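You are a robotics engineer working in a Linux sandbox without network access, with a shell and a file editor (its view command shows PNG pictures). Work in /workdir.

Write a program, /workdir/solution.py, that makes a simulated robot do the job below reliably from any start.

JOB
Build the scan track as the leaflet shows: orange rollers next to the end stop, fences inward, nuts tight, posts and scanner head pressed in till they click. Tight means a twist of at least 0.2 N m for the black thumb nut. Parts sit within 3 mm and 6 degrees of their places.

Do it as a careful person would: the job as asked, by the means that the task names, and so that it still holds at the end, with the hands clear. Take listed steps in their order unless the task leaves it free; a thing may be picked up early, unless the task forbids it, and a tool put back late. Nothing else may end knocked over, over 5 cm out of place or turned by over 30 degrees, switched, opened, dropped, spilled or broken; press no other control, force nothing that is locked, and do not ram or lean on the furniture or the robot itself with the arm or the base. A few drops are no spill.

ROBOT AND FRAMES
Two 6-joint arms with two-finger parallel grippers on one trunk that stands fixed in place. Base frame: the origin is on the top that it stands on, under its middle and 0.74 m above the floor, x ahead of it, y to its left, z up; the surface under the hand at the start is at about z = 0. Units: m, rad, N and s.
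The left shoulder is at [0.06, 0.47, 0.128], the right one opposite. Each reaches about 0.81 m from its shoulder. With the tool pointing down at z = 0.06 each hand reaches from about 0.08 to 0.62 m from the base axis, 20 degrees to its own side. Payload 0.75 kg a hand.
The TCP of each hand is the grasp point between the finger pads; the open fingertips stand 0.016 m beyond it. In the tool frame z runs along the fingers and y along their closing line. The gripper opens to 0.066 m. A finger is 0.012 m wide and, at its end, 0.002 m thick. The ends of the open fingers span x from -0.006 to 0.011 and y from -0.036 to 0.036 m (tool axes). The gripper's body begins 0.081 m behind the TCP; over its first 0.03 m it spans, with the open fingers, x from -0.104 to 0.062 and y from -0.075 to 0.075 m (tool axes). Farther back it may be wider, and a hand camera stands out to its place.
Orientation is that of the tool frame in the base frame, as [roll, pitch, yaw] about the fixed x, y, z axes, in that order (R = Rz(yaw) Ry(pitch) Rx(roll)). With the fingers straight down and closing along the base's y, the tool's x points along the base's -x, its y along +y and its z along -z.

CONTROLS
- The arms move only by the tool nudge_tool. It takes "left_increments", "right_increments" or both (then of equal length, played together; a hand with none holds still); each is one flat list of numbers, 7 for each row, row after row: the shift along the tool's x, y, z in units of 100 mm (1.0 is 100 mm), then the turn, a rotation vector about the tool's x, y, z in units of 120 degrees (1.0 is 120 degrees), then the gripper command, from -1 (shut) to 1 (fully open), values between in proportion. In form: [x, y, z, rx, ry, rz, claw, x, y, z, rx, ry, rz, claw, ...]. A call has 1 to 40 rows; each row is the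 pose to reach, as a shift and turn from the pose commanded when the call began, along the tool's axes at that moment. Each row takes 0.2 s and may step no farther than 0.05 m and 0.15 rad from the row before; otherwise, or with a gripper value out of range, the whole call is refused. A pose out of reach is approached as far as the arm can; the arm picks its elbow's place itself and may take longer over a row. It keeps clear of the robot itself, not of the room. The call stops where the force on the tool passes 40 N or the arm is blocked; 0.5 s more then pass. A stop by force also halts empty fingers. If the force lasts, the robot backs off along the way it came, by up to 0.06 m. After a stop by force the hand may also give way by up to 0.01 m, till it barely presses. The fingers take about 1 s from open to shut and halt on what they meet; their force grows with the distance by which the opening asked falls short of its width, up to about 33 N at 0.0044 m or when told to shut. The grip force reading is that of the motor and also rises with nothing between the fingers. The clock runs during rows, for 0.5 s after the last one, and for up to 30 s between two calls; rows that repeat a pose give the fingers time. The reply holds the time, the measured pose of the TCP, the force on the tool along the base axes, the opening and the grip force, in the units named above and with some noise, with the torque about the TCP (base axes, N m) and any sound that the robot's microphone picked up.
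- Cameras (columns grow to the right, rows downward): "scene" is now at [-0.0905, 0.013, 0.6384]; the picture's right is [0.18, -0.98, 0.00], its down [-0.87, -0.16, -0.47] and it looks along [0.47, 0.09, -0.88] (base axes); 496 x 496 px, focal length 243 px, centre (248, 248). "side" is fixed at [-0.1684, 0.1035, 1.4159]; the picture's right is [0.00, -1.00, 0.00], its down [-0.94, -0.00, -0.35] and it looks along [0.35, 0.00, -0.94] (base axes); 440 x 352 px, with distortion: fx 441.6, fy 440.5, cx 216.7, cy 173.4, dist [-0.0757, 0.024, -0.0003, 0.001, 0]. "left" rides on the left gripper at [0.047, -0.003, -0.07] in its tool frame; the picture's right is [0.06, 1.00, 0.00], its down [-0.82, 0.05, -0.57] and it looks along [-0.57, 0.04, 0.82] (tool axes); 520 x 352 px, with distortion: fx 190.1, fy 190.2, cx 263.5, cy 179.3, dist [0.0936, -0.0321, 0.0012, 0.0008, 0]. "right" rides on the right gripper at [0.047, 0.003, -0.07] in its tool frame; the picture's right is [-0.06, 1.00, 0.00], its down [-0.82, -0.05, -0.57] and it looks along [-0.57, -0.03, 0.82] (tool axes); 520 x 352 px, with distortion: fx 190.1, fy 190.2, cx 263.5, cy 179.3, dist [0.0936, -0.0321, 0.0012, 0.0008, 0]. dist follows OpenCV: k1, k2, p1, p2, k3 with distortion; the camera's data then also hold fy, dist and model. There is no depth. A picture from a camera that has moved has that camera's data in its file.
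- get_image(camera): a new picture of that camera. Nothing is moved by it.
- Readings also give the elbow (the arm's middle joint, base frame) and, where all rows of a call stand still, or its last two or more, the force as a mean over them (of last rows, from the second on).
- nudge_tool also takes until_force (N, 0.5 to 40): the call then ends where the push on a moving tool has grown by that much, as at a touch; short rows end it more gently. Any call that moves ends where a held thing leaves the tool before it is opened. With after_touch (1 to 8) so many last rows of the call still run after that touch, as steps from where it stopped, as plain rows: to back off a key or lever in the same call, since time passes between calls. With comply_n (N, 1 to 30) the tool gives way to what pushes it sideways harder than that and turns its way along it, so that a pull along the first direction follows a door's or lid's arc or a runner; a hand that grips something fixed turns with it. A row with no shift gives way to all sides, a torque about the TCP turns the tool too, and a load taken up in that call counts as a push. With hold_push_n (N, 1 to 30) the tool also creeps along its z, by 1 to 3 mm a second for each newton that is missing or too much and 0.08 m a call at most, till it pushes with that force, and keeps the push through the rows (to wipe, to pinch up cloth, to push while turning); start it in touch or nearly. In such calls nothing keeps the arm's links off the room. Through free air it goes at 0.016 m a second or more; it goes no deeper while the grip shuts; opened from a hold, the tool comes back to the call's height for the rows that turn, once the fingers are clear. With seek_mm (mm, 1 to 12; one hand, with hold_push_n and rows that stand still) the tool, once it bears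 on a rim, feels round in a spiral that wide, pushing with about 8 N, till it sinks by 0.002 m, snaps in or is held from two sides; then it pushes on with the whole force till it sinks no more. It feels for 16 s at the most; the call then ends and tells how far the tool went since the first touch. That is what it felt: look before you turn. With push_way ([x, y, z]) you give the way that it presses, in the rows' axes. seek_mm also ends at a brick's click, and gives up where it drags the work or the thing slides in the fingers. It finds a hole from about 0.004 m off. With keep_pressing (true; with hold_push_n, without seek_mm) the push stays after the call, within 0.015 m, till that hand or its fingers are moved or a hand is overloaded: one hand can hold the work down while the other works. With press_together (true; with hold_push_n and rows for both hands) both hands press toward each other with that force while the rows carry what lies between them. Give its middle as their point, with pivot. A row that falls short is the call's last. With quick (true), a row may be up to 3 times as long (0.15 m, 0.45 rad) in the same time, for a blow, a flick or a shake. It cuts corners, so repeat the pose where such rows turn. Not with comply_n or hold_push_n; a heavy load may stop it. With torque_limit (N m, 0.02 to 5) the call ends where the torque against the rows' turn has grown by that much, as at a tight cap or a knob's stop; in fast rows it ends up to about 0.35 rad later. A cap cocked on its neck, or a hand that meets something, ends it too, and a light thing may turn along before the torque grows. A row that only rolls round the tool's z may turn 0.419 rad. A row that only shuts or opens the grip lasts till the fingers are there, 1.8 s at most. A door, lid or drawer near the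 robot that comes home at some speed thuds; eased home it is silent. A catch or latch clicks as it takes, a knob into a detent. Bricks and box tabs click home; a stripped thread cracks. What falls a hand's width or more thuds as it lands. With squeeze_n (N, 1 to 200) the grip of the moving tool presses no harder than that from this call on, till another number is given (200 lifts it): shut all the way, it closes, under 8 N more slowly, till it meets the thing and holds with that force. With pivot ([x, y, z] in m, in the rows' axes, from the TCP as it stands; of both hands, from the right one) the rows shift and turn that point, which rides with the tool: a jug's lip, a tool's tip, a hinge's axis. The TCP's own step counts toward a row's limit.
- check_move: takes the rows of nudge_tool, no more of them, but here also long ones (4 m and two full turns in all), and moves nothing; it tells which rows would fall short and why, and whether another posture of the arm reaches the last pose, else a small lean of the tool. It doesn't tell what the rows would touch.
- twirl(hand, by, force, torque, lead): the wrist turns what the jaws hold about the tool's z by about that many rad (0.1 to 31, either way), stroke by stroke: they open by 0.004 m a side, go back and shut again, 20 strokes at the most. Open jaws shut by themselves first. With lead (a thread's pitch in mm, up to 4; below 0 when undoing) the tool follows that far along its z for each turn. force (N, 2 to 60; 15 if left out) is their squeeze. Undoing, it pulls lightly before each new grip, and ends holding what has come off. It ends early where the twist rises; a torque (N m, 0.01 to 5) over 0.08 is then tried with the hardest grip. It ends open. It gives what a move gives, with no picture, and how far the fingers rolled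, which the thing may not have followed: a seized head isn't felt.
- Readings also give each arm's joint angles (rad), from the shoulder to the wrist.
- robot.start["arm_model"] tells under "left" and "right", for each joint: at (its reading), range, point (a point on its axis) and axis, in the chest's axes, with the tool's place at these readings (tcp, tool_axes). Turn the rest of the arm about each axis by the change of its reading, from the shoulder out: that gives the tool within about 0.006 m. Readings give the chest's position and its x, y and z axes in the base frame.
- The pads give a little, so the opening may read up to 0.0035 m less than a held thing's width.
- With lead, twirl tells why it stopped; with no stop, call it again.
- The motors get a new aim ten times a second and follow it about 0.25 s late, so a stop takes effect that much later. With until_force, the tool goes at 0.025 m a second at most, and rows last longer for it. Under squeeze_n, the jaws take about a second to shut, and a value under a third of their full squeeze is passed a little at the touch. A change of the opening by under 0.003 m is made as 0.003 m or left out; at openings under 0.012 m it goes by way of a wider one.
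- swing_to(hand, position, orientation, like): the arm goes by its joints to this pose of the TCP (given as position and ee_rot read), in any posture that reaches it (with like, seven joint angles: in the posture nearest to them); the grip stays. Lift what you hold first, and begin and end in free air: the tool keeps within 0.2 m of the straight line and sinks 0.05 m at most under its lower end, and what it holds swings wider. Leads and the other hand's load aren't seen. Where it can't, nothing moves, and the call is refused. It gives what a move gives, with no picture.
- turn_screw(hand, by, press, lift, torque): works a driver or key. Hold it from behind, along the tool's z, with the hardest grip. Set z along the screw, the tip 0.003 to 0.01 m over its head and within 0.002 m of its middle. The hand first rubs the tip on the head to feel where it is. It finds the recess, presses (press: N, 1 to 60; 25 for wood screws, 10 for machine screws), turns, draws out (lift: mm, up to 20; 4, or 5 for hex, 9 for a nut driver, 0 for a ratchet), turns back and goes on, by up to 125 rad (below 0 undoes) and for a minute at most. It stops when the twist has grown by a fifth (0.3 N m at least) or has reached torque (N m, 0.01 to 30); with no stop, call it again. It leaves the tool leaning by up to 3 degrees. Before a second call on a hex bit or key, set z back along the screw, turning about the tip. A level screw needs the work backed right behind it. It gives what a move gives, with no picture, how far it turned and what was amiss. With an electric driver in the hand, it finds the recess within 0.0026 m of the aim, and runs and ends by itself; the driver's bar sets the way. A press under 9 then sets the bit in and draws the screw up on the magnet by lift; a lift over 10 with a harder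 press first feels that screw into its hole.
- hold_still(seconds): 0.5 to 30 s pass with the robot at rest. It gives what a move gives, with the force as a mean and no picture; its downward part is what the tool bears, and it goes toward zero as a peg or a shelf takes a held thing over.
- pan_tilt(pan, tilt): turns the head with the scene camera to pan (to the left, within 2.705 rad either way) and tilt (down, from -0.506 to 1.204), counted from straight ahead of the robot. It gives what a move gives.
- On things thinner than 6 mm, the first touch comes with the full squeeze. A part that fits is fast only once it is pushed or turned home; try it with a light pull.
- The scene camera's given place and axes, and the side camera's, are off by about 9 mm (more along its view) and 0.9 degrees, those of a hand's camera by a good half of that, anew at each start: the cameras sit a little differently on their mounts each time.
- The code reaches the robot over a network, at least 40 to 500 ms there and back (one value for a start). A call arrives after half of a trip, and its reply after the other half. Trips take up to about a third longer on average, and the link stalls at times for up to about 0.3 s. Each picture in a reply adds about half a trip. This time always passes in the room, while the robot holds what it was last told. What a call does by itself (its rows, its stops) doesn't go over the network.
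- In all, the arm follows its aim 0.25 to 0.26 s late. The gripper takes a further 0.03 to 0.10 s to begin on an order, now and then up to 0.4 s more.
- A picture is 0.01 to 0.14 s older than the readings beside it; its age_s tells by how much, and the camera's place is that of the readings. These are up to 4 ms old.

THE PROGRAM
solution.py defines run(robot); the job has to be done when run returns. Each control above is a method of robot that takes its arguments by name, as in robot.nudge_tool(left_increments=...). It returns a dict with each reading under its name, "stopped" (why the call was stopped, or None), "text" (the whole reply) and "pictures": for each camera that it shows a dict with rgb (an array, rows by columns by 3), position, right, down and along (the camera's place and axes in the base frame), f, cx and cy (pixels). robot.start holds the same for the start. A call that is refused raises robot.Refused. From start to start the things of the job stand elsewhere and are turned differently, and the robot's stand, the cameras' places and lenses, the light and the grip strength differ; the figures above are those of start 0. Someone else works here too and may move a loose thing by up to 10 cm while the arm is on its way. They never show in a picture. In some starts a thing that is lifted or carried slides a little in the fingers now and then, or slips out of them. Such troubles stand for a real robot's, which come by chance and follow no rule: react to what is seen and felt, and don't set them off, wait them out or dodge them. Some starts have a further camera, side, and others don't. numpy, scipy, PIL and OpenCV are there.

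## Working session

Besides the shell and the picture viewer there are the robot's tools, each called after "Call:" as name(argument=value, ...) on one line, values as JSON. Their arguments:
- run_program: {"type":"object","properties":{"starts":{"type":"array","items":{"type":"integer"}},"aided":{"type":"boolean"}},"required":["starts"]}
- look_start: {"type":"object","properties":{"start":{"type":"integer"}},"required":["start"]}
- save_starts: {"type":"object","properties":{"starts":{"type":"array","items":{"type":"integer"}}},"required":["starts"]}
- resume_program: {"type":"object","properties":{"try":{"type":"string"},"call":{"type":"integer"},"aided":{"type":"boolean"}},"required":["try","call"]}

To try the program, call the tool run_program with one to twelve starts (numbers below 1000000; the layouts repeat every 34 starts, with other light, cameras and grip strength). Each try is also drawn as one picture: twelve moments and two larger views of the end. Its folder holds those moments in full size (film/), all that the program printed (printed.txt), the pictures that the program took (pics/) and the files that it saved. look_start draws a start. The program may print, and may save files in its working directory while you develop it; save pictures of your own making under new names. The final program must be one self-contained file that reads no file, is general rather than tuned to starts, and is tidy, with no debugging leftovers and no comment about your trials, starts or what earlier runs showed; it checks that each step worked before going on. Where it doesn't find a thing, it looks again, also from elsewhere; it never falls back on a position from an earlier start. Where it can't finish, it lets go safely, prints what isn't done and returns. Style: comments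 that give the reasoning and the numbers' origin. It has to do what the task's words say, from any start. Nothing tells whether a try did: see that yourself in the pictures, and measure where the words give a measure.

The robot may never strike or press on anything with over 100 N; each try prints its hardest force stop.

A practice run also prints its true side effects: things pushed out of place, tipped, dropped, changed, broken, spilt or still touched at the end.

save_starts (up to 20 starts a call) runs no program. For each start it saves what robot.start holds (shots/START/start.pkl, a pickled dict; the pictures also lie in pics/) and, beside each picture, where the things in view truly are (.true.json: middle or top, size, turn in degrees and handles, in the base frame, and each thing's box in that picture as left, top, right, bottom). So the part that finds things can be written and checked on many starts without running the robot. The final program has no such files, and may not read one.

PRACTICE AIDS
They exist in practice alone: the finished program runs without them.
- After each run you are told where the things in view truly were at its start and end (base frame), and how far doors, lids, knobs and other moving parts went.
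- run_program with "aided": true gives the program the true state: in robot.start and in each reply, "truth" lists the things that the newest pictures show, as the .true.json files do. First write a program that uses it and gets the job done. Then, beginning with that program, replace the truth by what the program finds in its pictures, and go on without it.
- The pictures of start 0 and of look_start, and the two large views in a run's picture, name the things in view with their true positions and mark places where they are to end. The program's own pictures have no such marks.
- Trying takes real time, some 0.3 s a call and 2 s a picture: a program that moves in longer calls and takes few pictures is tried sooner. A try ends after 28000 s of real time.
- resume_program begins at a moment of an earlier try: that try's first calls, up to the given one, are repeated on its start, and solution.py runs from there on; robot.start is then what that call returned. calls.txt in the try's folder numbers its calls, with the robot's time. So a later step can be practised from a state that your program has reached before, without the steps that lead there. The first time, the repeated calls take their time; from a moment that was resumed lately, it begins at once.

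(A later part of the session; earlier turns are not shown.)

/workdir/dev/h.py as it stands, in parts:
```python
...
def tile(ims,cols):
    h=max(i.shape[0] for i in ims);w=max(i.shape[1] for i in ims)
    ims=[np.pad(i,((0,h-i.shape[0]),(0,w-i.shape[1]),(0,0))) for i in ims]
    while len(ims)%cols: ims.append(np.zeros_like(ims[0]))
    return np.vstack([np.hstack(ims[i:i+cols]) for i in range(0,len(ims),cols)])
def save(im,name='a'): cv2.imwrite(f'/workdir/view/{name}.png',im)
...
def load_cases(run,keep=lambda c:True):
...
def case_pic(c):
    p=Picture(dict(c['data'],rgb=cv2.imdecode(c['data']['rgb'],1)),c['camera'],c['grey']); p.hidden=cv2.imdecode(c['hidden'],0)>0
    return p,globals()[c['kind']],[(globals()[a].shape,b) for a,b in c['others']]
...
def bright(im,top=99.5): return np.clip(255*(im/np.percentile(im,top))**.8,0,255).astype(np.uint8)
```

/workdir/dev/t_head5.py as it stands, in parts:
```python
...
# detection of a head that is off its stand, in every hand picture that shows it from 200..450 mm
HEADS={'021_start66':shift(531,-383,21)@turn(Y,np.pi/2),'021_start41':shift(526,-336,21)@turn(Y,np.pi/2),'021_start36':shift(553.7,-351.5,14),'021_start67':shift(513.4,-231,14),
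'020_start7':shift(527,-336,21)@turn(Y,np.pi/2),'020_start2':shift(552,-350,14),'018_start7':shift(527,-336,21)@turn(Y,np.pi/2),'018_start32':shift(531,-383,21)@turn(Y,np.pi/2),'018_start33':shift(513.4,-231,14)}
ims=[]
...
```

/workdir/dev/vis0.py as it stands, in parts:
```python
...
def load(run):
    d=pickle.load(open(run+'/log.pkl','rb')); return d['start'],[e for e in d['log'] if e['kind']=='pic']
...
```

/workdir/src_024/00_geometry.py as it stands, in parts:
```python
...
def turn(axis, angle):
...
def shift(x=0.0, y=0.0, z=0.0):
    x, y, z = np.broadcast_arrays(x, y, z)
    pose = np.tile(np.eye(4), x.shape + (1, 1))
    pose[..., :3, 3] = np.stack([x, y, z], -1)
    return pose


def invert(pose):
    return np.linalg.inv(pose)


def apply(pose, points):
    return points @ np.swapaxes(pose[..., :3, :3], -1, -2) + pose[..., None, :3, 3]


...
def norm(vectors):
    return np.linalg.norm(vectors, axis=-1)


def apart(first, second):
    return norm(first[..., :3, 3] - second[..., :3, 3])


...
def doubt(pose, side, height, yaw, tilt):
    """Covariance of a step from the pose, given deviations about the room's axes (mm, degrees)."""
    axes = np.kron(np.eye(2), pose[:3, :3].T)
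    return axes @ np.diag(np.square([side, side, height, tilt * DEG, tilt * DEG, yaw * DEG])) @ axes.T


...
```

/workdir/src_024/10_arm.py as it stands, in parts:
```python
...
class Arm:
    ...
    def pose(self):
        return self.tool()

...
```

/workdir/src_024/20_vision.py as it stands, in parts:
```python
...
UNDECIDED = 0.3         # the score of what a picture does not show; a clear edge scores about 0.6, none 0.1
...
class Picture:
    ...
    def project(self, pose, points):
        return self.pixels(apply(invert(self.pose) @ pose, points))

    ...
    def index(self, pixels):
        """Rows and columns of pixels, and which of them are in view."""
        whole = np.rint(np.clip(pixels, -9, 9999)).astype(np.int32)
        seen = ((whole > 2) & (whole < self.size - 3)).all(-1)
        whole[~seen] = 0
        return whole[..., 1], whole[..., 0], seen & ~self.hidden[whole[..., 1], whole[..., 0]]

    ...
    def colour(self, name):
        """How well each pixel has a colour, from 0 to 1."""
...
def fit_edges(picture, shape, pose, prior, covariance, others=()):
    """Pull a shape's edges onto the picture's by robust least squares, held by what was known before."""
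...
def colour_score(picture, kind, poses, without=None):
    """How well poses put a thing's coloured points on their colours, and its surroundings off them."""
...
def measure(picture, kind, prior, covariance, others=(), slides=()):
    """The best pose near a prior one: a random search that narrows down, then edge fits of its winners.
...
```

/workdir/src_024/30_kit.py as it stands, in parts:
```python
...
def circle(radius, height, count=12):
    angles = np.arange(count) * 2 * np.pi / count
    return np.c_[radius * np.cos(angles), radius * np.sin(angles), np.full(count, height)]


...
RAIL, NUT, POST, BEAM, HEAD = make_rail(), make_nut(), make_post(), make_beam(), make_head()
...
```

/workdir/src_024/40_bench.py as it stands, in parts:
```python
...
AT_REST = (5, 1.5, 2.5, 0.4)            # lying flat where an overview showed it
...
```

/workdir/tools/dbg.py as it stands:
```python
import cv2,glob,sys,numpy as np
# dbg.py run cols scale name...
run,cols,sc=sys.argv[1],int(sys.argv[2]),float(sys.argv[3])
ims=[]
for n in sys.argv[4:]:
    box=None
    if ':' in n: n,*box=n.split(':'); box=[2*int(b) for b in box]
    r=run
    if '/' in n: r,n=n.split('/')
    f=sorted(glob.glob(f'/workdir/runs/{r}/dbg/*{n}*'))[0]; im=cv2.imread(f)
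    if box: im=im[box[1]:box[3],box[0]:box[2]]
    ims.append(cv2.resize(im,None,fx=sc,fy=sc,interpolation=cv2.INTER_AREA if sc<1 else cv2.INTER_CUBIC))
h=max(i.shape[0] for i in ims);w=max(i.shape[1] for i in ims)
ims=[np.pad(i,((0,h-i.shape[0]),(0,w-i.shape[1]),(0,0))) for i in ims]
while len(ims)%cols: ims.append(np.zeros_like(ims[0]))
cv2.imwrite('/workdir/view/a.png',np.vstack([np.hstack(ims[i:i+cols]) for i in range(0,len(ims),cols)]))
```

```bash
cd /workdir && cat src/40_bench.py src/45_plan.py
```

```text
# --------------------------------------------------------------------------------- the bench

# How far a thing may be from its known pose: deviations of side and height (mm), of yaw and tilt (degrees).
UNCALIBRATED = (14, 12, 2.5, 1.2)       # in a camera that is as far off as the robot's description allows
BY_COLOUR = (5, 2, 2, 0.7)              # where its colours put it
AT_REST = (5, 1.5, 2.5, 0.4)            # lying flat where an overview showed it
JUST_SEEN = (2, 1.5, 1.5, 0.4)          # just measured or set down
ASKEW = (5, 5, 4, 4)                    # perhaps caught on an edge
FALLEN = (6, 12, 4, 8)                  # fallen on other things
STEADY = (1, 0.5, 0.3, 0.1)             # the frame, once the arms are calibrated on it


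class Part:
    """A thing on the bench, or a place for one. Its pose is kept relative to its carrier: a part, an arm or none."""

    def __init__(self, kind, pose, carrier=None):
        self.kind = kind
        self.doubt = AT_REST        # how well its pose is known
        self.origin = None          # the place that it last rested at
        self.seat = None            # the place on the track that it has taken
        self.rolled = 0.0           # how far it has been screwed on
        self.handled = False        # whether it has been lifted, and so may have fallen
        self.failures = []          # the arms and tool poses that have not worked
        self.out_of_reach = []      # the poses at which no hand could take it: it may have been mistaken there
        self.put(pose, carrier)

    def put(self, pose, carrier):
        self.carrier = carrier
        self.local = invert(carrier.pose) @ pose if carrier else pose

    @property
    def pose(self):
        return self.carrier.pose @ self.local if self.carrier else self.local

    def update(self, pose):
        self.put(pose, self.carrier)


def balls(radius, *axes):
    centres = lattice(*axes)
    return np.c_[centres, np.full(len(centres), radius)]


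# The hand as balls (x, y, z, radius), from its stated size and from pictures: the fingers' slide,
# the two camera housings, and the wrist. The forearm's balls are given from the wrist back.
HAND_BALLS = np.r_[balls(16, (-24, 0, 24), spread(-64, 64, 18), [-93]), balls(19, (-91, -69, -47), (-12, 12), (-96, -112)),
                   balls(15, (43, 53), [0], (-73, -87)), balls(38, [0], [0], (-135, -165)), balls(58, [0], [0], [-200])]
FOREARM_BALLS = balls(42, [0], [0], spread(-300, -60, 40))


def hand_balls(gap, held=None):
    """The hand with its fingers, and with what it holds, given as (shape, pose in the tool's frame)."""
    heights = np.array([FINGERTIP, 9, 3, -4, -12, -21, -30, -40, -48, -58, -68])
    low, high, thickness = (np.interp(-heights, -FINGER[:, 0], FINGER[:, k]) for k in (1, 2, 3))
    low, high = np.minimum(low, -6), np.maximum(high, 11)       # the tips' stated span
    fingers = [(x, side * (gap / 2 + y), heights[k], 0) for k in range(len(heights)) for side in (1, -1)
               for x in (low[k], (low[k] + high[k]) / 2, high[k]) for y in (0, thickness[k])]
    return np.r_[HAND_BALLS, fingers, shape_balls(*held) if held else np.zeros((0, 4))]


def shape_balls(shape, pose):
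    some = np.concatenate([balls(radius, *[spread(m - h, m + h, 15) if h < 7 else np.linspace(m - h, m + h, 2 + int(h / 8))
                                           for m, h in zip(middle, half)]) for middle, half, radius in shape.blocks])
    return np.c_[apply(pose, some[:, :3]), some[:, 3]]


class Obstacles:
    """The rounded boxes of some things, given as (shape, pose), and the table."""

    def __init__(self, things):
        blocks = [(invert(pose @ shift(*middle)), half, radius) for shape, pose in things for middle, half, radius in shape.blocks]
        self.frames, self.halves, self.radii = map(np.array, zip(*blocks))

    def distances(self, points, some=slice(None)):
        frames = self.frames[some, :3]
        out = np.abs(frames[..., :3] @ points.T + frames[..., 3:]) - self.halves[some, :, None]
        return np.sqrt((np.maximum(out, 0) ** 2).sum(1)) + np.minimum(out.max(1), 0) - self.radii[some, None]

    def clearance(self, centres, radii, table=True):
        """For each set of balls, the least distance to anything; more than 80 mm is not told exactly."""
        least = []
        for each in np.reshape(centres, (-1, len(radii), 3)):
            middle = each.mean(0, keepdims=True)
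            near = self.distances(middle)[:, 0] < (norm(each - middle) + radii).max() + 80
            least.append(min((self.distances(each, near) - radii).min(initial=80),
                             (each[:, 2] - radii).min() if table else np.inf))
        return np.array(least)


def arm_balls(arm, joints, hand):
    links = arm.links(joints)
    return (np.concatenate([apply(links[-1], hand[:, :3]), apply(links[3], FOREARM_BALLS[:, :3])], -2),
            np.r_[hand[:, 3], FOREARM_BALLS[:, 3]])


def arm_room(obstacles, arm, joints, hand):
    """An arm's clearance from things and from itself. Its own limit is exactly known, and so needs 6 mm less."""
    return np.minimum(obstacles.clearance(*arm_balls(arm, joints, hand)), arm.own_room(joints) + 6)


def free_roll(obstacles, arm, joints):
    """The wrist's widest range about its angle over which the hand's body stays clear."""
    wrists = np.arange(-2.8, 2.81, 0.1)
    room = arm_room(obstacles, arm, np.c_[np.tile(joints[:5], (len(wrists), 1)), wrists], HAND_BALLS)
    blocked = wrists[room < min(10, np.interp(joints[5], wrists, room) - 2)]
    return blocked[blocked < joints[5]].max(initial=-2.9) + 0.1, blocked[blocked > joints[5]].min(initial=2.9) - 0.1


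def within_reach(points):
    """Where the job's things can lie: ahead of the trunk, between the arms' feet and their reach."""
    return (points[:, 0] > -70) & (points[:, 0] < 760) & (np.abs(points[:, 1]) < 600)


class Bench:
    """What is known of the things on the table, and moves that keep clear of them."""

    def __init__(self, robot):
        self.robot = robot
        self.arms = [Arm(robot, hand) for hand in ("left", "right")]
        self.parts, self.lost = [], []
        self.greys, self.scene_error = {}, np.eye(4)
        self.random = np.random.default_rng(0)
        self.anywhere = Shape()     # the layer that a lost part may lie in
        self.anywhere.block((-1000, -1000, -500), (1000, 1000, 70))
        # The head's pole, which leans back, and the arms' feet, as the pictures show them.
        self.trunk = Shape()
        self.trunk.rod((0, 0, -45), 45, 90)
        for z in range(60, 600, 80):
            self.trunk.block((-0.2 * z - 30, -22, z - 55), (-0.2 * z + 30, 22, z + 55), 15)
        for arm in self.arms:
            for half, height in (((102, 45), 20), ((45, 102), 20), ((76, 76), 20)):
                self.trunk.box(np.r_[arm.foot[:2, 3] - half, 0], np.r_[arm.foot[:2, 3] + half, height])
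            self.trunk.rod(np.r_[arm.foot[:2, 3], -70], 70, 260)

    def of_kind(self, *kinds):
        return [part for part in self.parts if part.kind in kinds]

    def held_by(self, arm):
        return next((part for part in self.parts if part.carrier is arm), None)

    def others(self, *left_out):
        return [(part.kind.shape, part.pose) for part in self.parts if part not in left_out]

    def obstacles(self, *left_out, wary=False):
        layer = [(self.anywhere, np.eye(4))] if wary and self.lost else []
        return Obstacles(self.others(*left_out) + [(self.trunk, np.eye(4))] + layer)

    def over_work(self, points):
        """Whether points lie over the area that this job's things take up. Beyond it are the wall and others' work."""
        places = np.array([part.pose[:2, 3] for part in self.parts + self.lost])
        return (points[..., :2] < places.max(0) + [110, 160]).all(-1) & (points[..., Y] > places[:, Y].min() - 160)

    def lose(self, part):
        if part in self.lost:
            return
        if not isinstance(part.carrier, Arm):
            part.origin = Part(part.kind, part.pose, part.carrier)
        part.put(part.pose, None)
        self.parts.remove(part)
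        self.lost.append(part)

    def find(self, part, pose, carrier=None, deviations=AT_REST):
        part.put(pose, carrier)
        part.doubt = deviations
        self.lost.remove(part)
        self.parts.append(part)

    def picture(self, camera):
        data = self.robot.get_image(camera=camera)["pictures"][camera]
        arm = next((arm for arm in self.arms if arm.hand == camera), None)
        if arm:
            arm.joints = solve_joints(arm.foot, camera_pose(data) @ invert(arm.mount))
            picture = Picture(data, arm.camera())
            picture.hide(arm.pose, finger_solids(arm.gap), 4)
        else:
            picture = Picture(data, camera_pose(data) @ (self.scene_error if camera == "scene" else np.eye(4)))
            picture.hide(np.eye(4), [box for box in self.trunk.boxes() if box[:, Z].mean() < 50], 0)
            for each in self.arms:
                centres, radii = arm_balls(each, each.joints, np.r_[HAND_BALLS, balls(25, [0], (-40, 40), (-10, -50))])
                picture.hide(np.eye(4), [centre + 0.8 * radius * CUBE for centre, radius in zip(centres, radii)], 3)
        if camera not in self.greys:
            self.greys[camera] = picture.table_grey()
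        picture.grey = self.greys[camera]
        return picture

    def route(self, arm, goal):
        """Joints to pass on the way to the goal: straight if that is clear, else over the lowest clear detour."""
        part = self.held_by(arm)
        hand = hand_balls(max(arm.gap, arm.opening), part and (part.kind.shape, part.local))
        obstacles = self.obstacles(part, wary=True)
        ends = np.array([arm.joints, goal])
        tools = arm.tool(ends)
        room = arm_room(obstacles, arm, ends, hand)

        def shortfalls(path):
            """By how much a path misses the clearance it should have, and the clearance it must have."""
            joints = np.concatenate([np.linspace(a, b, 3 + int(np.abs(b - a).max() / 0.04))
                                     for a, b in zip([arm.joints] + path, path)])
            clear = arm_room(obstacles, arm, joints, hand)
            # 30 mm cover the sag and the cut corners well; the ends may be tighter, as they are.
            from_ends = apart(arm.tool(joints)[:, None], tools)
            return [(np.minimum(most, (room - 2 + slope * from_ends).min(1)) - clear).max() for most, slope in ((30, 0.3), (12, 0.1))]

        def paths():
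            yield [goal]
            climbs = []
            for lift in (0, 35, 70, 110, 160, 220):
                tops = [arm.solve_leaning(raised(tool, tools[:, 2, 3].max() + lift - tool[2, 3])) for tool in tools]
                if all(top is not None for top in tops):
                    climbs.append(tops)
                    yield tops + [goal]
            for _ in range(60 if climbs else 0):
                up, down = climbs[self.random.integers(len(climbs))]
                via = up + self.random.uniform(size=6) * (down - up) + self.random.normal(0, [0.25, 0.25, 0.25, 0.1, 0.2, 0.6])
                yield [up, np.clip(via, LOWEST_JOINTS, HIGHEST_JOINTS), down, goal]

        tried = []
        for path in paths():
            wished, needed = shortfalls(path)
            if wished <= 0:
                return path
            if needed <= 0:
                tried.append((wished + 0.1 * len(tried), path))
        if not tried:
            raise Trouble(f"no clear way for the {arm.hand} arm")
        return min(tried, key=lambda entry: entry[0])[1]

    def travel(self, arm, goal):
        """Bring an arm to these joints through free air, with the other one out of the way."""
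        for other in self.arms:
            if other is not arm:
                self.park(other)
        arm.fix_aim()
        arm.sweep(self.route(arm, goal), 0.6 if self.held_by(arm) else 1.0)

    def park(self, arm):
        if np.abs(arm.joints - arm.parking).max() > 0.1:
            arm.fix_aim()
            arm.sweep(self.route(arm, arm.parking), 1.0)

    def viewpoints(self, arm, targets, nearest, farthest):
        """Postures of all sorts, well clear of everything, that point the hand's camera at one target each."""
        random, count = self.random, len(targets)
        cameras = (turn(Z, random.uniform(-np.pi, np.pi, count)) @ turn(Y, random.uniform(-0.6, 0.9, count))
                   @ turn(X, random.uniform(-0.5, 0.5, count)) @ DOWN @ arm.mount)
        cameras[:, :3, 3] = targets - cameras[:, :3, 2] * random.uniform(nearest, farthest, (count, 1))
        joints, allowed = arm.solve(cameras @ invert(arm.mount))
        tools = arm.tool(joints)
        allowed &= (tools[:, Z, 3] > 150) & (cameras[:, Z, Z] < -0.7) & self.over_work(apply(tools, HAND_BALLS[:, :3])).all(1)
        joints = joints[allowed][:200]
        return joints[arm_room(self.obstacles(wary=True), arm, joints, hand_balls(OPEN)) > 70]


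# ---------------------------------------------------------------------------------- planning

STAND_OFF = 60          # the hand looks from this far behind its grasp
HOVER = 18              # and carries a part to this height over its first touch
RELAY_COST = 10         # what setting a part down on the way is worth, in the costs below
UNCHECKED = 1.5         # the cost put on a grasp whose clearance is not yet known


def lift_from(kind, carrier):
    """How far a part must go straight up from a carrier, or from the table, to be free."""
    return HOVER + (kind.first_touch if carrier else 5)


class Site:
    """What it costs one arm to hold a part at some poses: by pose, by grasp, and by way of applying the grasp.

    The ways are the turns that leave the part alike. Where it is picked off the table, they also
    include askew ones: the closing fingers then turn the part into line.
    """

    def __init__(self, bench, arm, part, poses, lift, wanted=slice(None), askew=False, seat=False, kind=None):
        kind = self.kind = kind or part.kind
        easy_tilt, self.screwing = kind.easy_tilt if seat else Kind.easy_tilt, seat and kind is NUT
        self.arm, self.obstacles, self.poses = arm, bench.obstacles(part), np.reshape(poses, (-1, 4, 4))
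        skews = np.array([(0, 0, 0)] + (kind.skews if askew else []))
        pivots = shift(*(kind.grasps @ shift(z=4))[:, :3, 3].T)[:, None]
        holds = pivots @ from_step(np.c_[0 * skews, skews * DEG]) @ invert(pivots) @ kind.grasps[:, None]
        self.holds = (kind.alike[:, None] @ holds[:, None]).reshape(len(kind.grasps), -1, 4, 4)
        self.skews = np.tile(skews, (len(kind.alike), 1))
        tools = self.poses[:, None, None] @ self.holds[wanted]
        joints, allowed = arm.solve(np.array([tools, raised(tools, lift), tools @ shift(z=-STAND_OFF)]))
        # Upright tools, bent elbows and wrists with room to roll are best. Costs of 1 are slight.
        costs = ((np.arccos(np.clip(-tools[..., 2, 2], -1, 1)) / easy_tilt) ** 2
                 + (np.maximum(0.85 - joints[..., 2].min(0), 0) / 0.2) ** 2
                 + (np.maximum(np.abs(joints[0, ..., 5]) - 2, 0) / 0.6) ** 2
                 + ((self.skews / [10, 10, 18]) ** 2).sum(1) + self.skews.any(1))
        self.costs = np.full((len(self.poses),) + self.holds.shape[:2], np.inf)
        self.costs[:, wanted] = np.where(allowed.all(0), costs + UNCHECKED, np.inf)
        for failed in [tool for failed_arm, tool in part.failures if failed_arm is arm]:
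            self.costs[:, wanted] += 2 * (apart(tools, failed) < 40) * (np.abs(tools - failed)[..., :3, :3].max((-1, -2)) < 0.35)
        # A part that was measured a little below the table has the table there.
        self.outline = shape_balls(part.kind.shape, np.eye(4))
        self.least, self.checked = self.costs.min(2), np.zeros(self.costs.shape, bool)

    def usable(self):
        return np.isfinite(self.least).any(0)

    def best(self, place, grasp):
        """The index of the best way, the tool's pose on the part, and the opening that clears the part."""
        index = place % len(self.poses), grasp, self.costs[place % len(self.poses), grasp].argmin()
        opening = self.kind.width + self.kind.spare + 0.7 * abs(self.skews[index[2], Z])
        return index, self.holds[index[1:]], min(opening, OPEN)

    def check(self, place, grasp):
        """Add the cost of being near other things, which is slow to reckon. True if it was known already."""
        index, hold, opening = self.best(place, grasp)
        if self.checked[index]:
            return True
        joints, _ = self.arm.solve(self.poses[index[0]] @ hold @ shift(z=np.array([0, -12, -30, -STAND_OFF])))
        centres, radii = arm_balls(self.arm, joints, np.unique(np.r_[hand_balls(opening), hand_balls(self.kind.width)], axis=0))
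        room = self.obstacles.clearance(centres, radii, table=False).min()
        table = min(0, (apply(self.poses[index[0]], self.outline[:, :3])[:, 2] - self.outline[:, 3]).min())
        blocked = min(room, (centres[..., 2] - radii).min() - table, self.arm.own_room(joints).min() - 6) < 1
        # The hand's body and the forearm are less exactly known than the fingers.
        room = min(room, self.obstacles.clearance(centres[:, radii > 0], radii[radii > 0]).min() / 2)
        self.costs[index] += np.inf if blocked else (max(7 - room, 0) / 2.2) ** 2 - UNCHECKED
        if self.screwing and not blocked:       # the shorter the strokes, the more of them it takes
            self.costs[index] += 12 / (free_roll(self.obstacles, self.arm, joints[0])[1] - joints[0, 5] + 0.2)
        self.checked[index], self.least[index[:2]] = True, self.costs[index[:2]].min()
        return False


class Move:
    """One arm's way to carry a part to a goal: the grasp, and the tool's pose on the part at both ends."""

    def __init__(self, cost, start, end, place, grasp):
        self.cost, self.arm, self.grasp, self.place = cost, start.arm, start.kind.grasps[grasp], place
        _, self.pick, self.opening = start.best(place, grasp)
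        self.drop, self.goal = end.best(place, grasp)[1], None


def cheapest(part, *stages, extra=0.0):
    """The first move of the best plan. Each stage lists a pair of sites for each arm; stages share a place."""
    kind = stages[0][0][0].kind
    camera_side = kind.grasps[:, :2, X] / norm(kind.grasps[:, :2, X])[:, None]
    liking = (((kind.grasps[:, :2, 3] * camera_side).sum(1) - kind.off_middle) / 30) ** 2
    body_room = Obstacles([(part.kind.shape, np.eye(4))]).clearance(apply(kind.grasps, HAND_BALLS[:, :3]), HAND_BALLS[:, 3], table=False)
    liking[body_room < 4] = np.inf
    while True:
        totals = [np.array([start.least + end.least + liking for start, end in stage]) for stage in stages]
        sums = extra + sum(total.min((0, 2)) for total in totals)
        place = sums.argmin()
        if sums[place] == np.inf:
            return None
        choices = [np.unravel_index(total[:, place].argmin(), total[:, place].shape) for total in totals]
        if all([site.check(place, grasp) for stage, (arm, grasp) in zip(stages, choices) for site in stage[arm]]):
            return Move(sums[place], *stages[0][choices[0][0]], place, choices[0][1])


def shelves(bench, part):
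    """Free places to set a part down at, the best first: their poses, costs and carriers."""
    kind, places = part.kind, []
    outline = shape_balls(kind.shape, np.eye(4))
    outline = outline[::1 + len(outline) // 60]

    def room(poses, *left_out):
        return bench.obstacles(part, *left_out).clearance(apply(poses, outline[:, :3]), outline[:, 3], table=False)

    for carrier in bench.parts:
        if carrier.kind.name == kind.shelves[0]:
            poses = carrier.pose @ kind.shelves[1]
            places += [(pose, 1.0, carrier) for pose in poses[room(poses, carrier) > -1.5]]
    x, y, yaw = bench.random.permutation(lattice(range(150, 520, 25), range(-275, 276, 25), np.arange(12) * 30 * DEG)).T
    poses = shift(x, y) @ turn(Z, yaw) @ kind.rests[0]
    places += [(pose, kind.table_cost + (max(35 - gap, 0) / 15) ** 2, None) for pose, gap in zip(poses, room(poses)) if gap > 10]
    return sorted(places, key=lambda place: place[1])[:400]


def plan(bench, part, seat):
    """The next move that brings a part to its seat: straight there, or to a place from which it goes on."""
    lift = lift_from(part.kind, seat.carrier)
    starts = [Site(bench, arm, part, part.pose, lift_from(part.kind, part.carrier), askew=not part.carrier) for arm in bench.arms]
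    ends = [Site(bench, arm, part, seat.pose, lift, seat=True) for arm in bench.arms]
    move = cheapest(part, list(zip(starts, ends)))
    if move:
        move.goal = seat
    places = shelves(bench, part) if not move or move.cost > RELAY_COST else []
    if places and any(start.usable().any() for start in starts):
        poses, costs, carriers = zip(*places)
        middles = [Site(bench, arm, part, poses, lift, start.usable() | end.usable())
                   for arm, start, end in zip(bench.arms, starts, ends)]
        relay = cheapest(part, list(zip(starts, middles)), list(zip(middles, ends)), extra=RELAY_COST + np.array(costs))
        if relay and (not move or relay.cost < move.cost):
            move = relay
            move.goal = Part(part.kind, poses[relay.place], carriers[relay.place])
    return move


def plan_fastening(bench, part):
    """The hand and grasp to press a seated part home with, or to tighten it."""
    sites = [Site(bench, arm, part, part.pose, 0, seat=True, kind=part.kind.pressed) for arm in bench.arms]
    return cheapest(part, list(zip(sites, sites)))


def plan_set_down(bench, part, arm, spoilt):
    """Where to put a part down as it lies in the fingers: where it came from, or else on a free place."""
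    held = copy.copy(part.kind)
    held.grasps = invert(part.local)[None]
    places = [(part.origin.pose, 0.0, part.origin.carrier)] + shelves(bench, part)
    poses, costs, carriers = zip(*places)
    site = Site(bench, arm, part, poses, lift_from(part.kind, True), kind=held)
    costs = np.add(costs, [apart(pose, part.pose) / 100 + 100 * any(apart(pose, each.pose) < 20 for each in spoilt) for pose in poses])
    move = cheapest(part, [(site, site)], extra=costs)
    if move:
        move.goal = Part(part.kind, poses[move.place], carriers[move.place])
    return move
```

```bash
cd /workdir && cat > dev/t_head6.py <<'E'
from h import *
# per-patch colour of the true and the flipped head in every hand picture that shows it off its stand
LY=turn(Y,np.pi/2)
HEADS={'024_start109':shift(527.7,-336.9,21)@LY,'024_start134':shift(531,-383,21)@LY,'022_start100':shift(531,-383,21)@LY,'021_start66':shift(531,-383,21)@LY,'021_start41':shift(526,-336,21)@LY,
'020_start7':shift(527,-336,21)@LY,'018_start7':shift(527,-336,21)@LY,'018_start32':shift(531,-383,21)@LY,
'024_start138':shift(553.7,-351.5,14),'024_start135':shift(513.4,-231,14),'021_start36':shift(553.7,-351.5,14),'021_start67':shift(513.4,-231,14),'020_start2':shift(552,-350,14),'018_start33':shift(513.4,-231,14)}
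FLIP=shift(z=27.5)@turn(Y,np.pi)
out=[]
for run,T in HEADS.items():
    mid=apply(T,np.array([[0,0,14.]]))[0]
    def ok(c):
        l=apply(invert(c['camera']),mid[None])[0]
        return 20<c['n']<830 and c['camera'][2,3]<500 and 100<norm(l)<430 and abs(l[0]/l[2])<1.1 and abs(l[1]/l[2])<.75 and l[2]>0
    try: C=load_cases(run,ok)
    except Exception as e: print(run,e); continue
    C=list({c['n']:c for c in C}.values()); C=C[:14]+C[14::4]
    for c in C:
        p,k,o=case_pic(c)
        if p.index(p.project(T,HEAD.patches[0][2]))[2].mean()<.9: continue
        c['T']=T; out.append(c)
    print(run,len(out),flush=True)
pickle.dump(out,open('dev/heads.pkl','wb'))
E
PYTHONPATH=dev:$PYTHONPATH python3 dev/t_head6.py; python3 tools/dbg.py 024_start109 3 1 0054_head 0058_head 0078_head
```

```text
024_start109 10
024_start134 15
022_start100 19
021_start66 25
021_start41 30
020_start7 33
018_start7 36
018_start32 42
024_start138 48
024_start135 52
021_start36 59
021_start67 65
020_start2 68
018_start33 75
```

View /workdir/view/a.png

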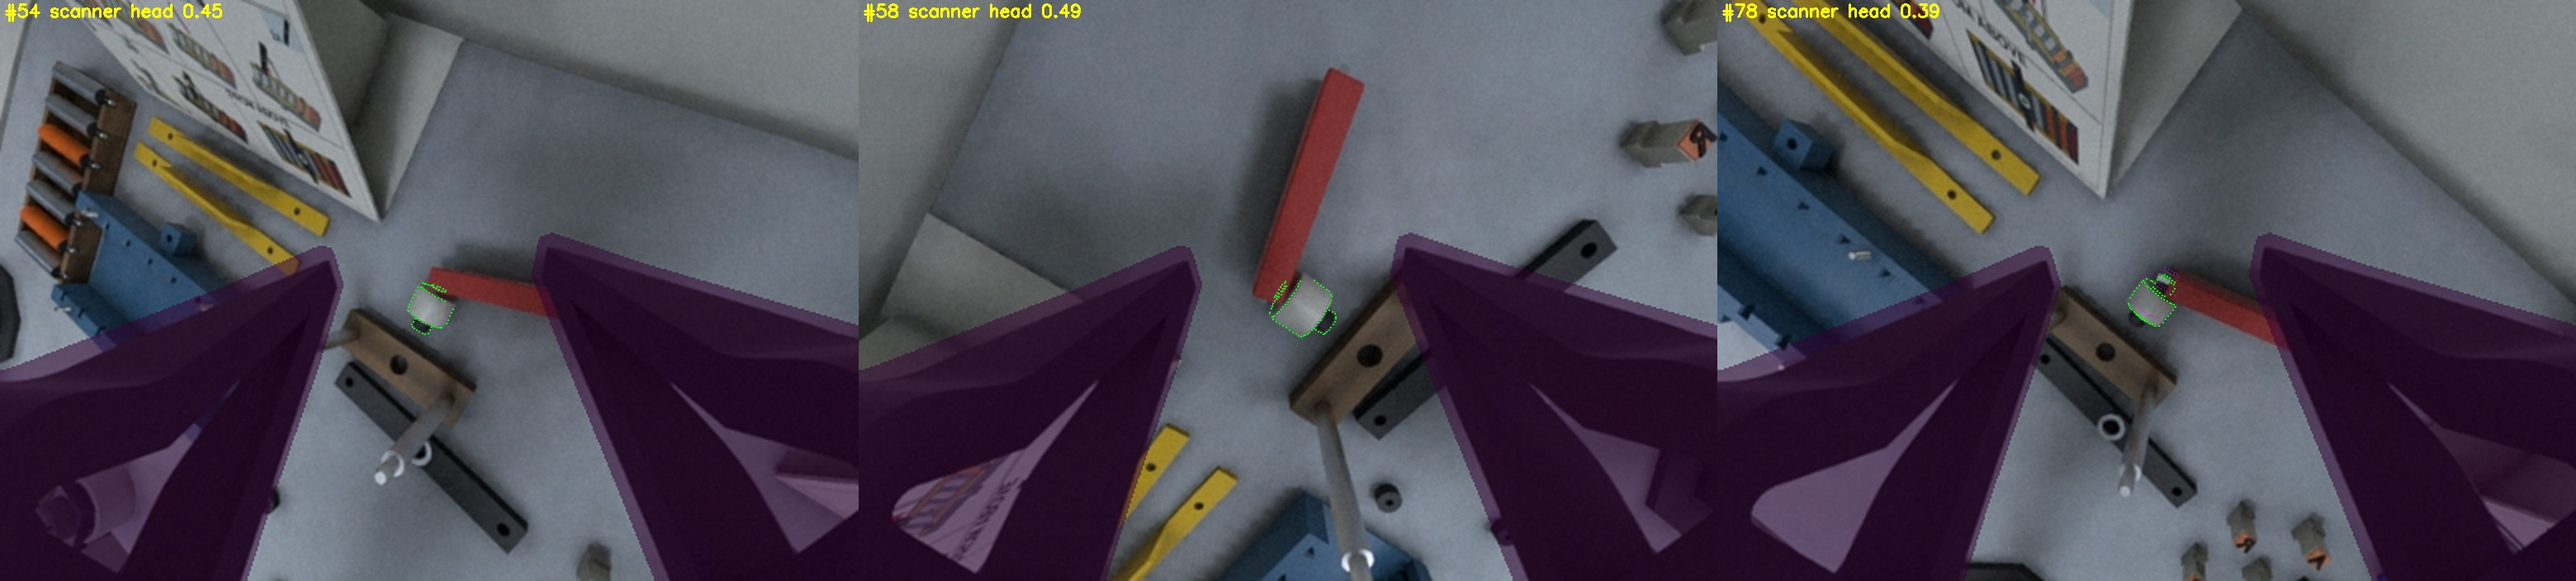

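```bash
cd /workdir && cat > dev/t_head7.py <<'E'
from h import *
C=pickle.load(open('dev/heads.pkl','rb'))
FLIP=shift(z=27.5)@turn(Y,np.pi)
def pat(p,T,col,pts):
    r,c,s=p.index(p.project(T,pts)); return np.where(s,p.colour(col)[r,c],UNDECIDED).mean()
ims=[]
for c in C:
    p,k,o=case_pic(c); o=[(globals()[a].shape,b) for a,b in c['others']+[(c['kind'],c['pose'])] if a!='HEAD']
    f=measure(p,HEAD,c['T'],doubt(c['T'],*AT_REST),o); c['fit']=f.pose
    T2=f.pose@FLIP; g=fit_edges(p,HEAD.shape,T2,T2,doubt(T2,*AT_REST),o)
    row=lambda f:' '.join('%.2f'%pat(p,f.pose,col,pts) for col,w,pts in HEAD.patches)+' blk-top %.2f'%pat(p,f.pose,'black',circle(5,36,6))+' col %.2f sup %.2f'%(colour_score(p,HEAD,f.pose),f.support.mean())
    print(c['run'][2:3]+c['run'][9:].rjust(4),'%3d'%c['n'],'d%3.0f'%apart(p.pose,f.pose),'%2.0f'%apart(f.pose,c['T']),row(f),'||',row(g),flush=True)
    u,v=np.clip(p.project(f.pose,np.array([[0,0,12.]]))[0].astype(int),36,p.size-36)
    im=cv2.resize(bright(p.rgb[...,::-1].astype(float))[v-36:v+36,u-36:u+36],None,fx=2,fy=2,interpolation=cv2.INTER_CUBIC); cv2.putText(im,c['run'][9:]+' %d'%c['n'],(2,12),0,.45,(0,255,255),1); ims.append(im)
pickle.dump(C,open('dev/heads.pkl','wb'))
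save(tile(ims,13))
E
PYTHONPATH=dev:$PYTHONPATH python3 dev/t_head7.py
```

```text
4 109  52 d318  0 1.00 0.23 0.00 1.00 0.00 blk-top 0.42 col 0.83 sup 0.51 || 0.82 0.22 0.00 0.32 0.41 blk-top 1.00 col 0.64 sup 0.40
4 109  54 d321  0 0.64 0.32 0.00 0.32 0.00 blk-top 0.00 col 0.38 sup 0.47 || 0.90 0.32 0.00 0.00 1.00 blk-top 0.49 col 0.74 sup 0.42
4 109  56 d308  0 1.00 0.24 0.00 0.73 0.00 blk-top 0.09 col 0.75 sup 0.47 || 0.72 0.11 0.00 0.07 0.13 blk-top 0.74 col 0.46 sup 0.37
4 109  58 d246  0 0.55 0.22 0.00 0.16 0.00 blk-top 0.00 col 0.31 sup 0.49 || 1.00 0.32 0.00 0.00 1.00 blk-top 0.33 col 0.80 sup 0.47
4 109  60 d258  1 0.99 0.32 0.00 0.93 0.00 blk-top 0.08 col 0.78 sup 0.57 || 0.99 0.31 0.00 0.24 0.00 blk-top 0.90 col 0.57 sup 0.46
4 109  69 d299  0 0.98 0.22 0.00 0.94 0.00 blk-top 0.33 col 0.81 sup 0.53 || 0.77 0.22 0.00 0.33 0.43 blk-top 0.94 col 0.62 sup 0.43
4 109  74 d308  0 0.65 0.22 0.00 1.00 0.00 blk-top 0.29 col 0.62 sup 0.50 || 0.92 0.22 0.00 0.29 0.33 blk-top 1.00 col 0.68 sup 0.42
4 109  76 d327  0 1.00 0.45 0.00 1.00 0.00 blk-top 0.37 col 0.76 sup 0.51 || 0.77 0.44 0.00 0.37 1.00 blk-top 1.00 col 0.74 sup 0.39
4 109  78 d319  0 0.49 0.10 0.00 0.53 0.00 blk-top 0.09 col 0.42 sup 0.47 || 0.93 0.22 0.00 0.25 0.34 blk-top 0.53 col 0.67 sup 0.47
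4 109 779 d261  0 0.91 0.27 0.00 0.79 0.00 blk-top 0.20 col 0.70 sup 0.51 || 0.63 0.20 0.00 0.10 0.30 blk-top 0.77 col 0.44 sup 0.42
4 134  38 d341 11 0.60 0.00 0.00 0.50 1.00 blk-top 0.00 col 0.81 sup 0.45 || 0.40 0.00 0.00 0.00 0.00 blk-top 0.48 col 0.24 sup 0.41
4 134  46 d391 10 0.36 0.14 0.30 0.56 0.99 blk-top 0.30 col 0.76 sup 0.40 || 0.26 0.08 0.00 0.30 0.30 blk-top 0.56 col 0.31 sup 0.32
4 134  53 d306 11 1.00 0.22 0.00 1.00 0.00 blk-top 0.00 col 0.83 sup 0.48 || 0.64 0.18 0.00 0.00 0.00 blk-top 1.00 col 0.33 sup 0.36
4 134  55 d314 11 1.00 0.33 0.33 0.65 0.00 blk-top 0.20 col 0.82 sup 0.50 || 0.99 0.32 0.00 0.24 0.00 blk-top 0.73 col 0.57 sup 0.45
4 134 254 d199 11 0.27 0.11 0.96 0.17 0.30 blk-top 0.43 col 0.65 sup 0.40 || 0.08 0.16 0.00 0.51 0.00 blk-top 0.33 col 0.15 sup 0.35
2 100  43 d301 10 0.80 0.00 0.00 0.83 0.64 blk-top 0.00 col 0.92 sup 0.47 || 0.54 0.11 0.00 0.00 0.00 blk-top 0.82 col 0.29 sup 0.38
2 100  54 d308 11 0.88 0.31 0.30 1.00 0.00 blk-top 0.30 col 0.86 sup 0.53 || 0.73 0.28 0.00 0.30 0.30 blk-top 1.00 col 0.54 sup 0.49
2 100  56 d293 12 0.86 0.21 1.00 0.00 0.00 blk-top 0.07 col 0.86 sup 0.50 || 0.96 0.20 0.00 0.10 0.00 blk-top 0.14 col 0.55 sup 0.43
2 100 278 d205 12 0.27 0.20 0.94 0.33 0.00 blk-top 0.00 col 0.57 sup 0.42 || 0.09 0.12 0.00 0.01 0.00 blk-top 0.33 col 0.02 sup 0.37
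1  66  47 d320 11 0.89 0.10 0.00 1.00 0.01 blk-top 0.00 col 0.81 sup 0.44 || 0.65 0.11 0.00 0.00 0.00 blk-top 1.00 col 0.36 sup 0.32
1  66  49 d322 11 0.71 0.10 0.30 0.91 0.17 blk-top 0.30 col 0.84 sup 0.43 || 0.52 0.07 0.00 0.30 0.30 blk-top 0.91 col 0.47 sup 0.33
1  66  51 d404 11 0.76 0.00 0.00 0.52 0.96 blk-top 0.00 col 0.90 sup 0.46 || 0.48 0.00 0.00 0.00 0.00 blk-top 0.47 col 0.29 sup 0.36
1  66  53 d308 12 0.81 0.21 0.30 1.00 0.00 blk-top 0.30 col 0.84 sup 0.44 || 0.51 0.12 0.00 0.30 0.30 blk-top 1.00 col 0.45 sup 0.36
1  66  67 d326 11 0.17 0.00 1.00 0.00 0.00 blk-top 0.67 col 0.50 sup 0.39 || 0.20 0.07 0.00 0.67 0.00 blk-top 0.00 col 0.30 sup 0.33
1  66 340 d199 12 0.02 0.00 0.89 0.33 0.15 blk-top 1.00 col 0.51 sup 0.34 || 0.05 0.07 0.00 1.00 0.00 blk-top 0.33 col 0.31 sup 0.30
1  41  46 d332  2 0.93 0.13 0.00 0.98 0.00 blk-top 0.00 col 0.81 sup 0.42 || 0.66 0.11 0.00 0.00 0.24 blk-top 0.98 col 0.43 sup 0.37
1  41  48 d323  2 0.93 0.23 0.03 1.00 0.00 blk-top 0.38 col 0.81 sup 0.42 || 0.84 0.21 0.00 0.38 0.21 blk-top 1.00 col 0.62 sup 0.39
1  41 233 d231  3 0.56 0.16 0.00 0.00 0.00 blk-top 0.00 col 0.29 sup 0.48 || 0.99 0.22 0.00 0.00 1.00 blk-top 0.00 col 0.83 sup 0.46
1  41 236 d207  2 0.53 0.11 0.00 0.00 0.00 blk-top 0.00 col 0.28 sup 0.44 || 0.99 0.22 0.00 0.00 1.00 blk-top 0.17 col 0.83 sup 0.46
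1  41 736 d234  1 0.83 0.10 0.00 1.00 0.46 blk-top 0.00 col 0.91 sup 0.45 || 0.54 0.12 0.00 0.00 0.00 blk-top 1.00 col 0.29 sup 0.33
0   7  46 d306  1 0.86 0.11 0.00 1.00 0.00 blk-top 0.00 col 0.78 sup 0.49 || 0.59 0.11 0.00 0.00 0.26 blk-top 1.00 col 0.40 sup 0.38
0   7  48 d281  0 0.89 0.07 0.00 1.00 0.00 blk-top 0.10 col 0.81 sup 0.50 || 0.68 0.11 0.00 0.10 0.30 blk-top 1.00 col 0.49 sup 0.39
0   7  50 d274  1 0.58 0.21 0.00 1.00 0.00 blk-top 0.32 col 0.58 sup 0.47 || 0.71 0.18 0.00 0.25 0.50 blk-top 1.00 col 0.60 sup 0.44
8   7 346 d387  2 0.45 0.16 0.00 0.08 1.00 blk-top 0.07 col 0.55 sup 0.46 || 0.42 0.04 0.00 0.10 0.00 blk-top 0.15 col 0.27 sup 0.39
8   7 793 d253  0 0.67 0.04 0.00 0.26 0.00 blk-top 0.00 col 0.47 sup 0.52 || 0.48 0.08 0.00 0.00 0.00 blk-top 0.19 col 0.26 sup 0.40
8   7 795 d229  1 0.60 0.00 0.00 0.40 0.00 blk-top 0.00 col 0.48 sup 0.50 || 0.48 0.10 0.00 0.00 0.00 blk-top 0.42 col 0.26 sup 0.37
8  32 197 d397  9 0.11 0.14 0.00 0.00 0.00 blk-top 0.00 col 0.02 sup 0.43 || 0.08 0.13 0.00 0.00 0.00 blk-top 0.00 col 0.01 sup 0.47
8  32 248 d197 10 0.27 0.12 0.96 0.07 0.30 blk-top 0.33 col 0.62 sup 0.36 || 0.04 0.20 0.00 0.27 0.00 blk-top 0.17 col 0.04 sup 0.32
8  32 279 d364 10 0.27 0.06 0.00 0.33 1.00 blk-top 0.00 col 0.55 sup 0.46 || 0.28 0.23 0.00 0.00 0.00 blk-top 0.38 col 0.10 sup 0.35
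8  32 367 d373  9 0.56 0.33 0.00 0.17 1.00 blk-top 0.00 col 0.59 sup 0.43 || 0.51 0.30 0.00 0.00 0.00 blk-top 0.00 col 0.21 sup 0.38
8  32 650 d406  7 0.60 0.22 0.00 0.00 1.00 blk-top 0.34 col 0.59 sup 0.44 || 0.59 0.10 0.00 0.34 0.00 blk-top 0.00 col 0.43 sup 0.39
8  32 817 d247 10 0.85 0.10 0.00 1.00 0.87 blk-top 0.00 col 1.04 sup 0.52 || 0.72 0.18 0.00 0.00 0.00 blk-top 0.83 col 0.38 sup 0.37
4 138  54 d334  2 0.87 0.11 1.00 0.00 0.00 blk-top 0.00 col 0.89 sup 0.57 || 0.84 0.11 0.06 0.00 0.00 blk-top 0.00 col 0.49 sup 0.45
4 138  56 d307  2 0.86 0.11 1.00 0.00 0.00 blk-top 0.00 col 0.88 sup 0.58 || 0.85 0.11 0.33 0.00 0.00 blk-top 0.00 col 0.61 sup 0.48
4 138 229 d424  1 0.68 0.19 1.00 0.33 0.00 blk-top 0.00 col 0.85 sup 0.41 || 0.63 0.15 0.00 0.00 0.92 blk-top 0.33 col 0.61 sup 0.33
4 138 294 d390  1 0.45 0.15 0.00 0.00 0.00 blk-top 0.00 col 0.22 sup 0.46 || 0.36 0.23 0.00 0.00 0.00 blk-top 0.00 col 0.15 sup 0.44
4 138 522 d328  1 0.57 0.41 1.00 0.26 0.00 blk-top 0.00 col 0.70 sup 0.54 || 0.61 0.36 0.00 0.00 0.00 blk-top 0.26 col 0.26 sup 0.32
4 138 524 d314  1 0.50 0.29 1.00 0.36 0.00 blk-top 0.00 col 0.72 sup 0.46 || 0.53 0.26 0.00 0.00 0.00 blk-top 0.62 col 0.24 sup 0.34
4 135  52 d325  1 0.86 0.12 1.00 0.00 0.00 blk-top 0.00 col 0.88 sup 0.64 || 0.78 0.10 0.00 0.00 0.00 blk-top 0.00 col 0.44 sup 0.49
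4 135  54 d284  2 0.86 0.10 1.00 0.00 0.00 blk-top 0.00 col 0.89 sup 0.65 || 0.82 0.14 0.00 0.00 0.00 blk-top 0.00 col 0.45 sup 0.49
4 135 341 d358  2 0.82 0.11 1.00 0.00 0.00 blk-top 0.00 col 0.86 sup 0.52 || 0.93 0.11 0.00 0.00 0.00 blk-top 0.00 col 0.52 sup 0.34
4 135 779 d274  0 0.31 0.11 0.00 0.00 0.00 blk-top 0.00 col 0.15 sup 0.49 || 0.22 0.09 0.00 0.00 0.00 blk-top 0.00 col 0.11 sup 0.51
1  36  46 d303  1 0.87 0.18 1.00 0.00 0.00 blk-top 0.00 col 0.87 sup 0.61 || 0.81 0.18 0.34 0.00 0.00 blk-top 0.00 col 0.57 sup 0.47
1  36  48 d307  1 0.82 0.00 1.00 0.00 0.00 blk-top 0.00 col 0.89 sup 0.61 || 0.83 0.11 0.50 0.00 0.00 blk-top 0.00 col 0.66 sup 0.49
1  36 205 d426  4 0.72 0.17 1.00 0.53 0.00 blk-top 0.00 col 0.94 sup 0.38 || 0.65 0.17 0.00 0.00 1.00 blk-top 0.68 col 0.64 sup 0.33
1  36 265 d386  2 0.45 0.21 0.00 0.00 0.00 blk-top 0.00 col 0.21 sup 0.52 || 0.45 0.21 0.00 0.00 0.00 blk-top 0.00 col 0.20 sup 0.48
1  36 456 d406  2 0.51 0.22 1.00 0.67 0.00 blk-top 0.00 col 0.84 sup 0.46 || 0.42 0.17 0.00 0.00 0.00 blk-top 0.67 col 0.20 sup 0.38
1  36 650 d238  2 0.56 0.02 1.00 0.00 0.00 blk-top 0.00 col 0.73 sup 0.52 || 0.48 0.00 0.00 0.00 0.00 blk-top 0.00 col 0.29 sup 0.40
1  36 652 d223  1 0.47 0.03 1.00 0.00 0.00 blk-top 0.00 col 0.67 sup 0.44 || 0.38 0.14 0.00 0.00 0.00 blk-top 0.00 col 0.18 sup 0.32
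1  67  46 d293  1 0.85 0.00 1.00 0.00 0.00 blk-top 0.00 col 0.91 sup 0.59 || 0.81 0.08 0.50 0.00 0.00 blk-top 0.00 col 0.66 sup 0.47
1  67  48 d309  0 0.81 0.18 1.00 0.00 0.00 blk-top 0.00 col 0.83 sup 0.61 || 0.87 0.18 0.00 0.00 0.00 blk-top 0.00 col 0.47 sup 0.49
1  67 241 d285  1 0.81 0.27 1.00 0.00 0.00 blk-top 0.00 col 0.81 sup 0.60 || 0.80 0.29 0.33 0.00 0.00 blk-top 0.00 col 0.53 sup 0.49
1  67 243 d314  2 0.83 0.01 1.00 0.00 0.00 blk-top 0.00 col 0.89 sup 0.60 || 0.77 0.13 0.00 0.00 0.00 blk-top 0.00 col 0.42 sup 0.45
1  67 245 d172  2 0.21 0.34 0.68 0.00 0.00 blk-top 0.00 col 0.29 sup 0.59 || 0.25 0.33 0.00 0.00 0.00 blk-top 0.00 col 0.06 sup 0.41
1  67 247 d151  2 0.27 0.22 0.97 0.00 0.00 blk-top 0.00 col 0.48 sup 0.56 || 0.24 0.25 0.00 0.00 0.00 blk-top 0.00 col 0.07 sup 0.43
0   2  39 d414  1 0.89 0.08 1.00 0.00 0.00 blk-top 0.00 col 0.91 sup 0.52 || 0.83 0.21 0.00 0.00 0.00 blk-top 0.00 col 0.44 sup 0.36
0   2  46 d311  2 0.92 0.21 1.00 0.00 0.00 blk-top 0.00 col 0.89 sup 0.52 || 0.88 0.21 0.37 0.00 0.00 blk-top 0.00 col 0.61 sup 0.39
0   2  48 d316  1 0.91 0.11 1.00 0.00 0.00 blk-top 0.00 col 0.91 sup 0.52 || 0.90 0.11 0.00 0.00 0.00 blk-top 0.00 col 0.51 sup 0.41
8  33 224 d189  1 0.44 0.21 0.57 0.00 0.00 blk-top 0.00 col 0.43 sup 0.61 || 0.51 0.34 0.00 0.00 0.00 blk-top 0.00 col 0.20 sup 0.44
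8  33 226 d164  1 0.32 0.17 0.47 0.00 0.00 blk-top 0.00 col 0.33 sup 0.61 || 0.31 0.21 0.00 0.00 0.00 blk-top 0.00 col 0.13 sup 0.41
8  33 327 d355  2 0.86 0.11 1.00 0.00 0.00 blk-top 0.00 col 0.88 sup 0.53 || 0.98 0.11 0.00 0.00 0.00 blk-top 0.00 col 0.56 sup 0.33
8  33 329 d346  3 0.86 0.26 1.00 0.00 0.00 blk-top 0.00 col 0.84 sup 0.45 || 0.97 0.20 0.00 0.00 0.30 blk-top 0.00 col 0.61 sup 0.39
8  33 433 d340  3 0.91 0.37 1.00 0.00 0.00 blk-top 0.00 col 0.83 sup 0.51 || 1.00 0.24 0.00 0.00 0.00 blk-top 0.00 col 0.53 sup 0.34
8  33 435 d325  3 0.89 0.39 1.00 0.00 0.00 blk-top 0.00 col 0.82 sup 0.44 || 0.96 0.31 0.00 0.00 0.20 blk-top 0.00 col 0.54 sup 0.33
8  33 540 d384  3 0.90 0.43 1.00 0.00 0.00 blk-top 0.00 col 0.81 sup 0.48 || 0.97 0.29 0.00 0.00 0.30 blk-top 0.00 col 0.58 sup 0.39
```

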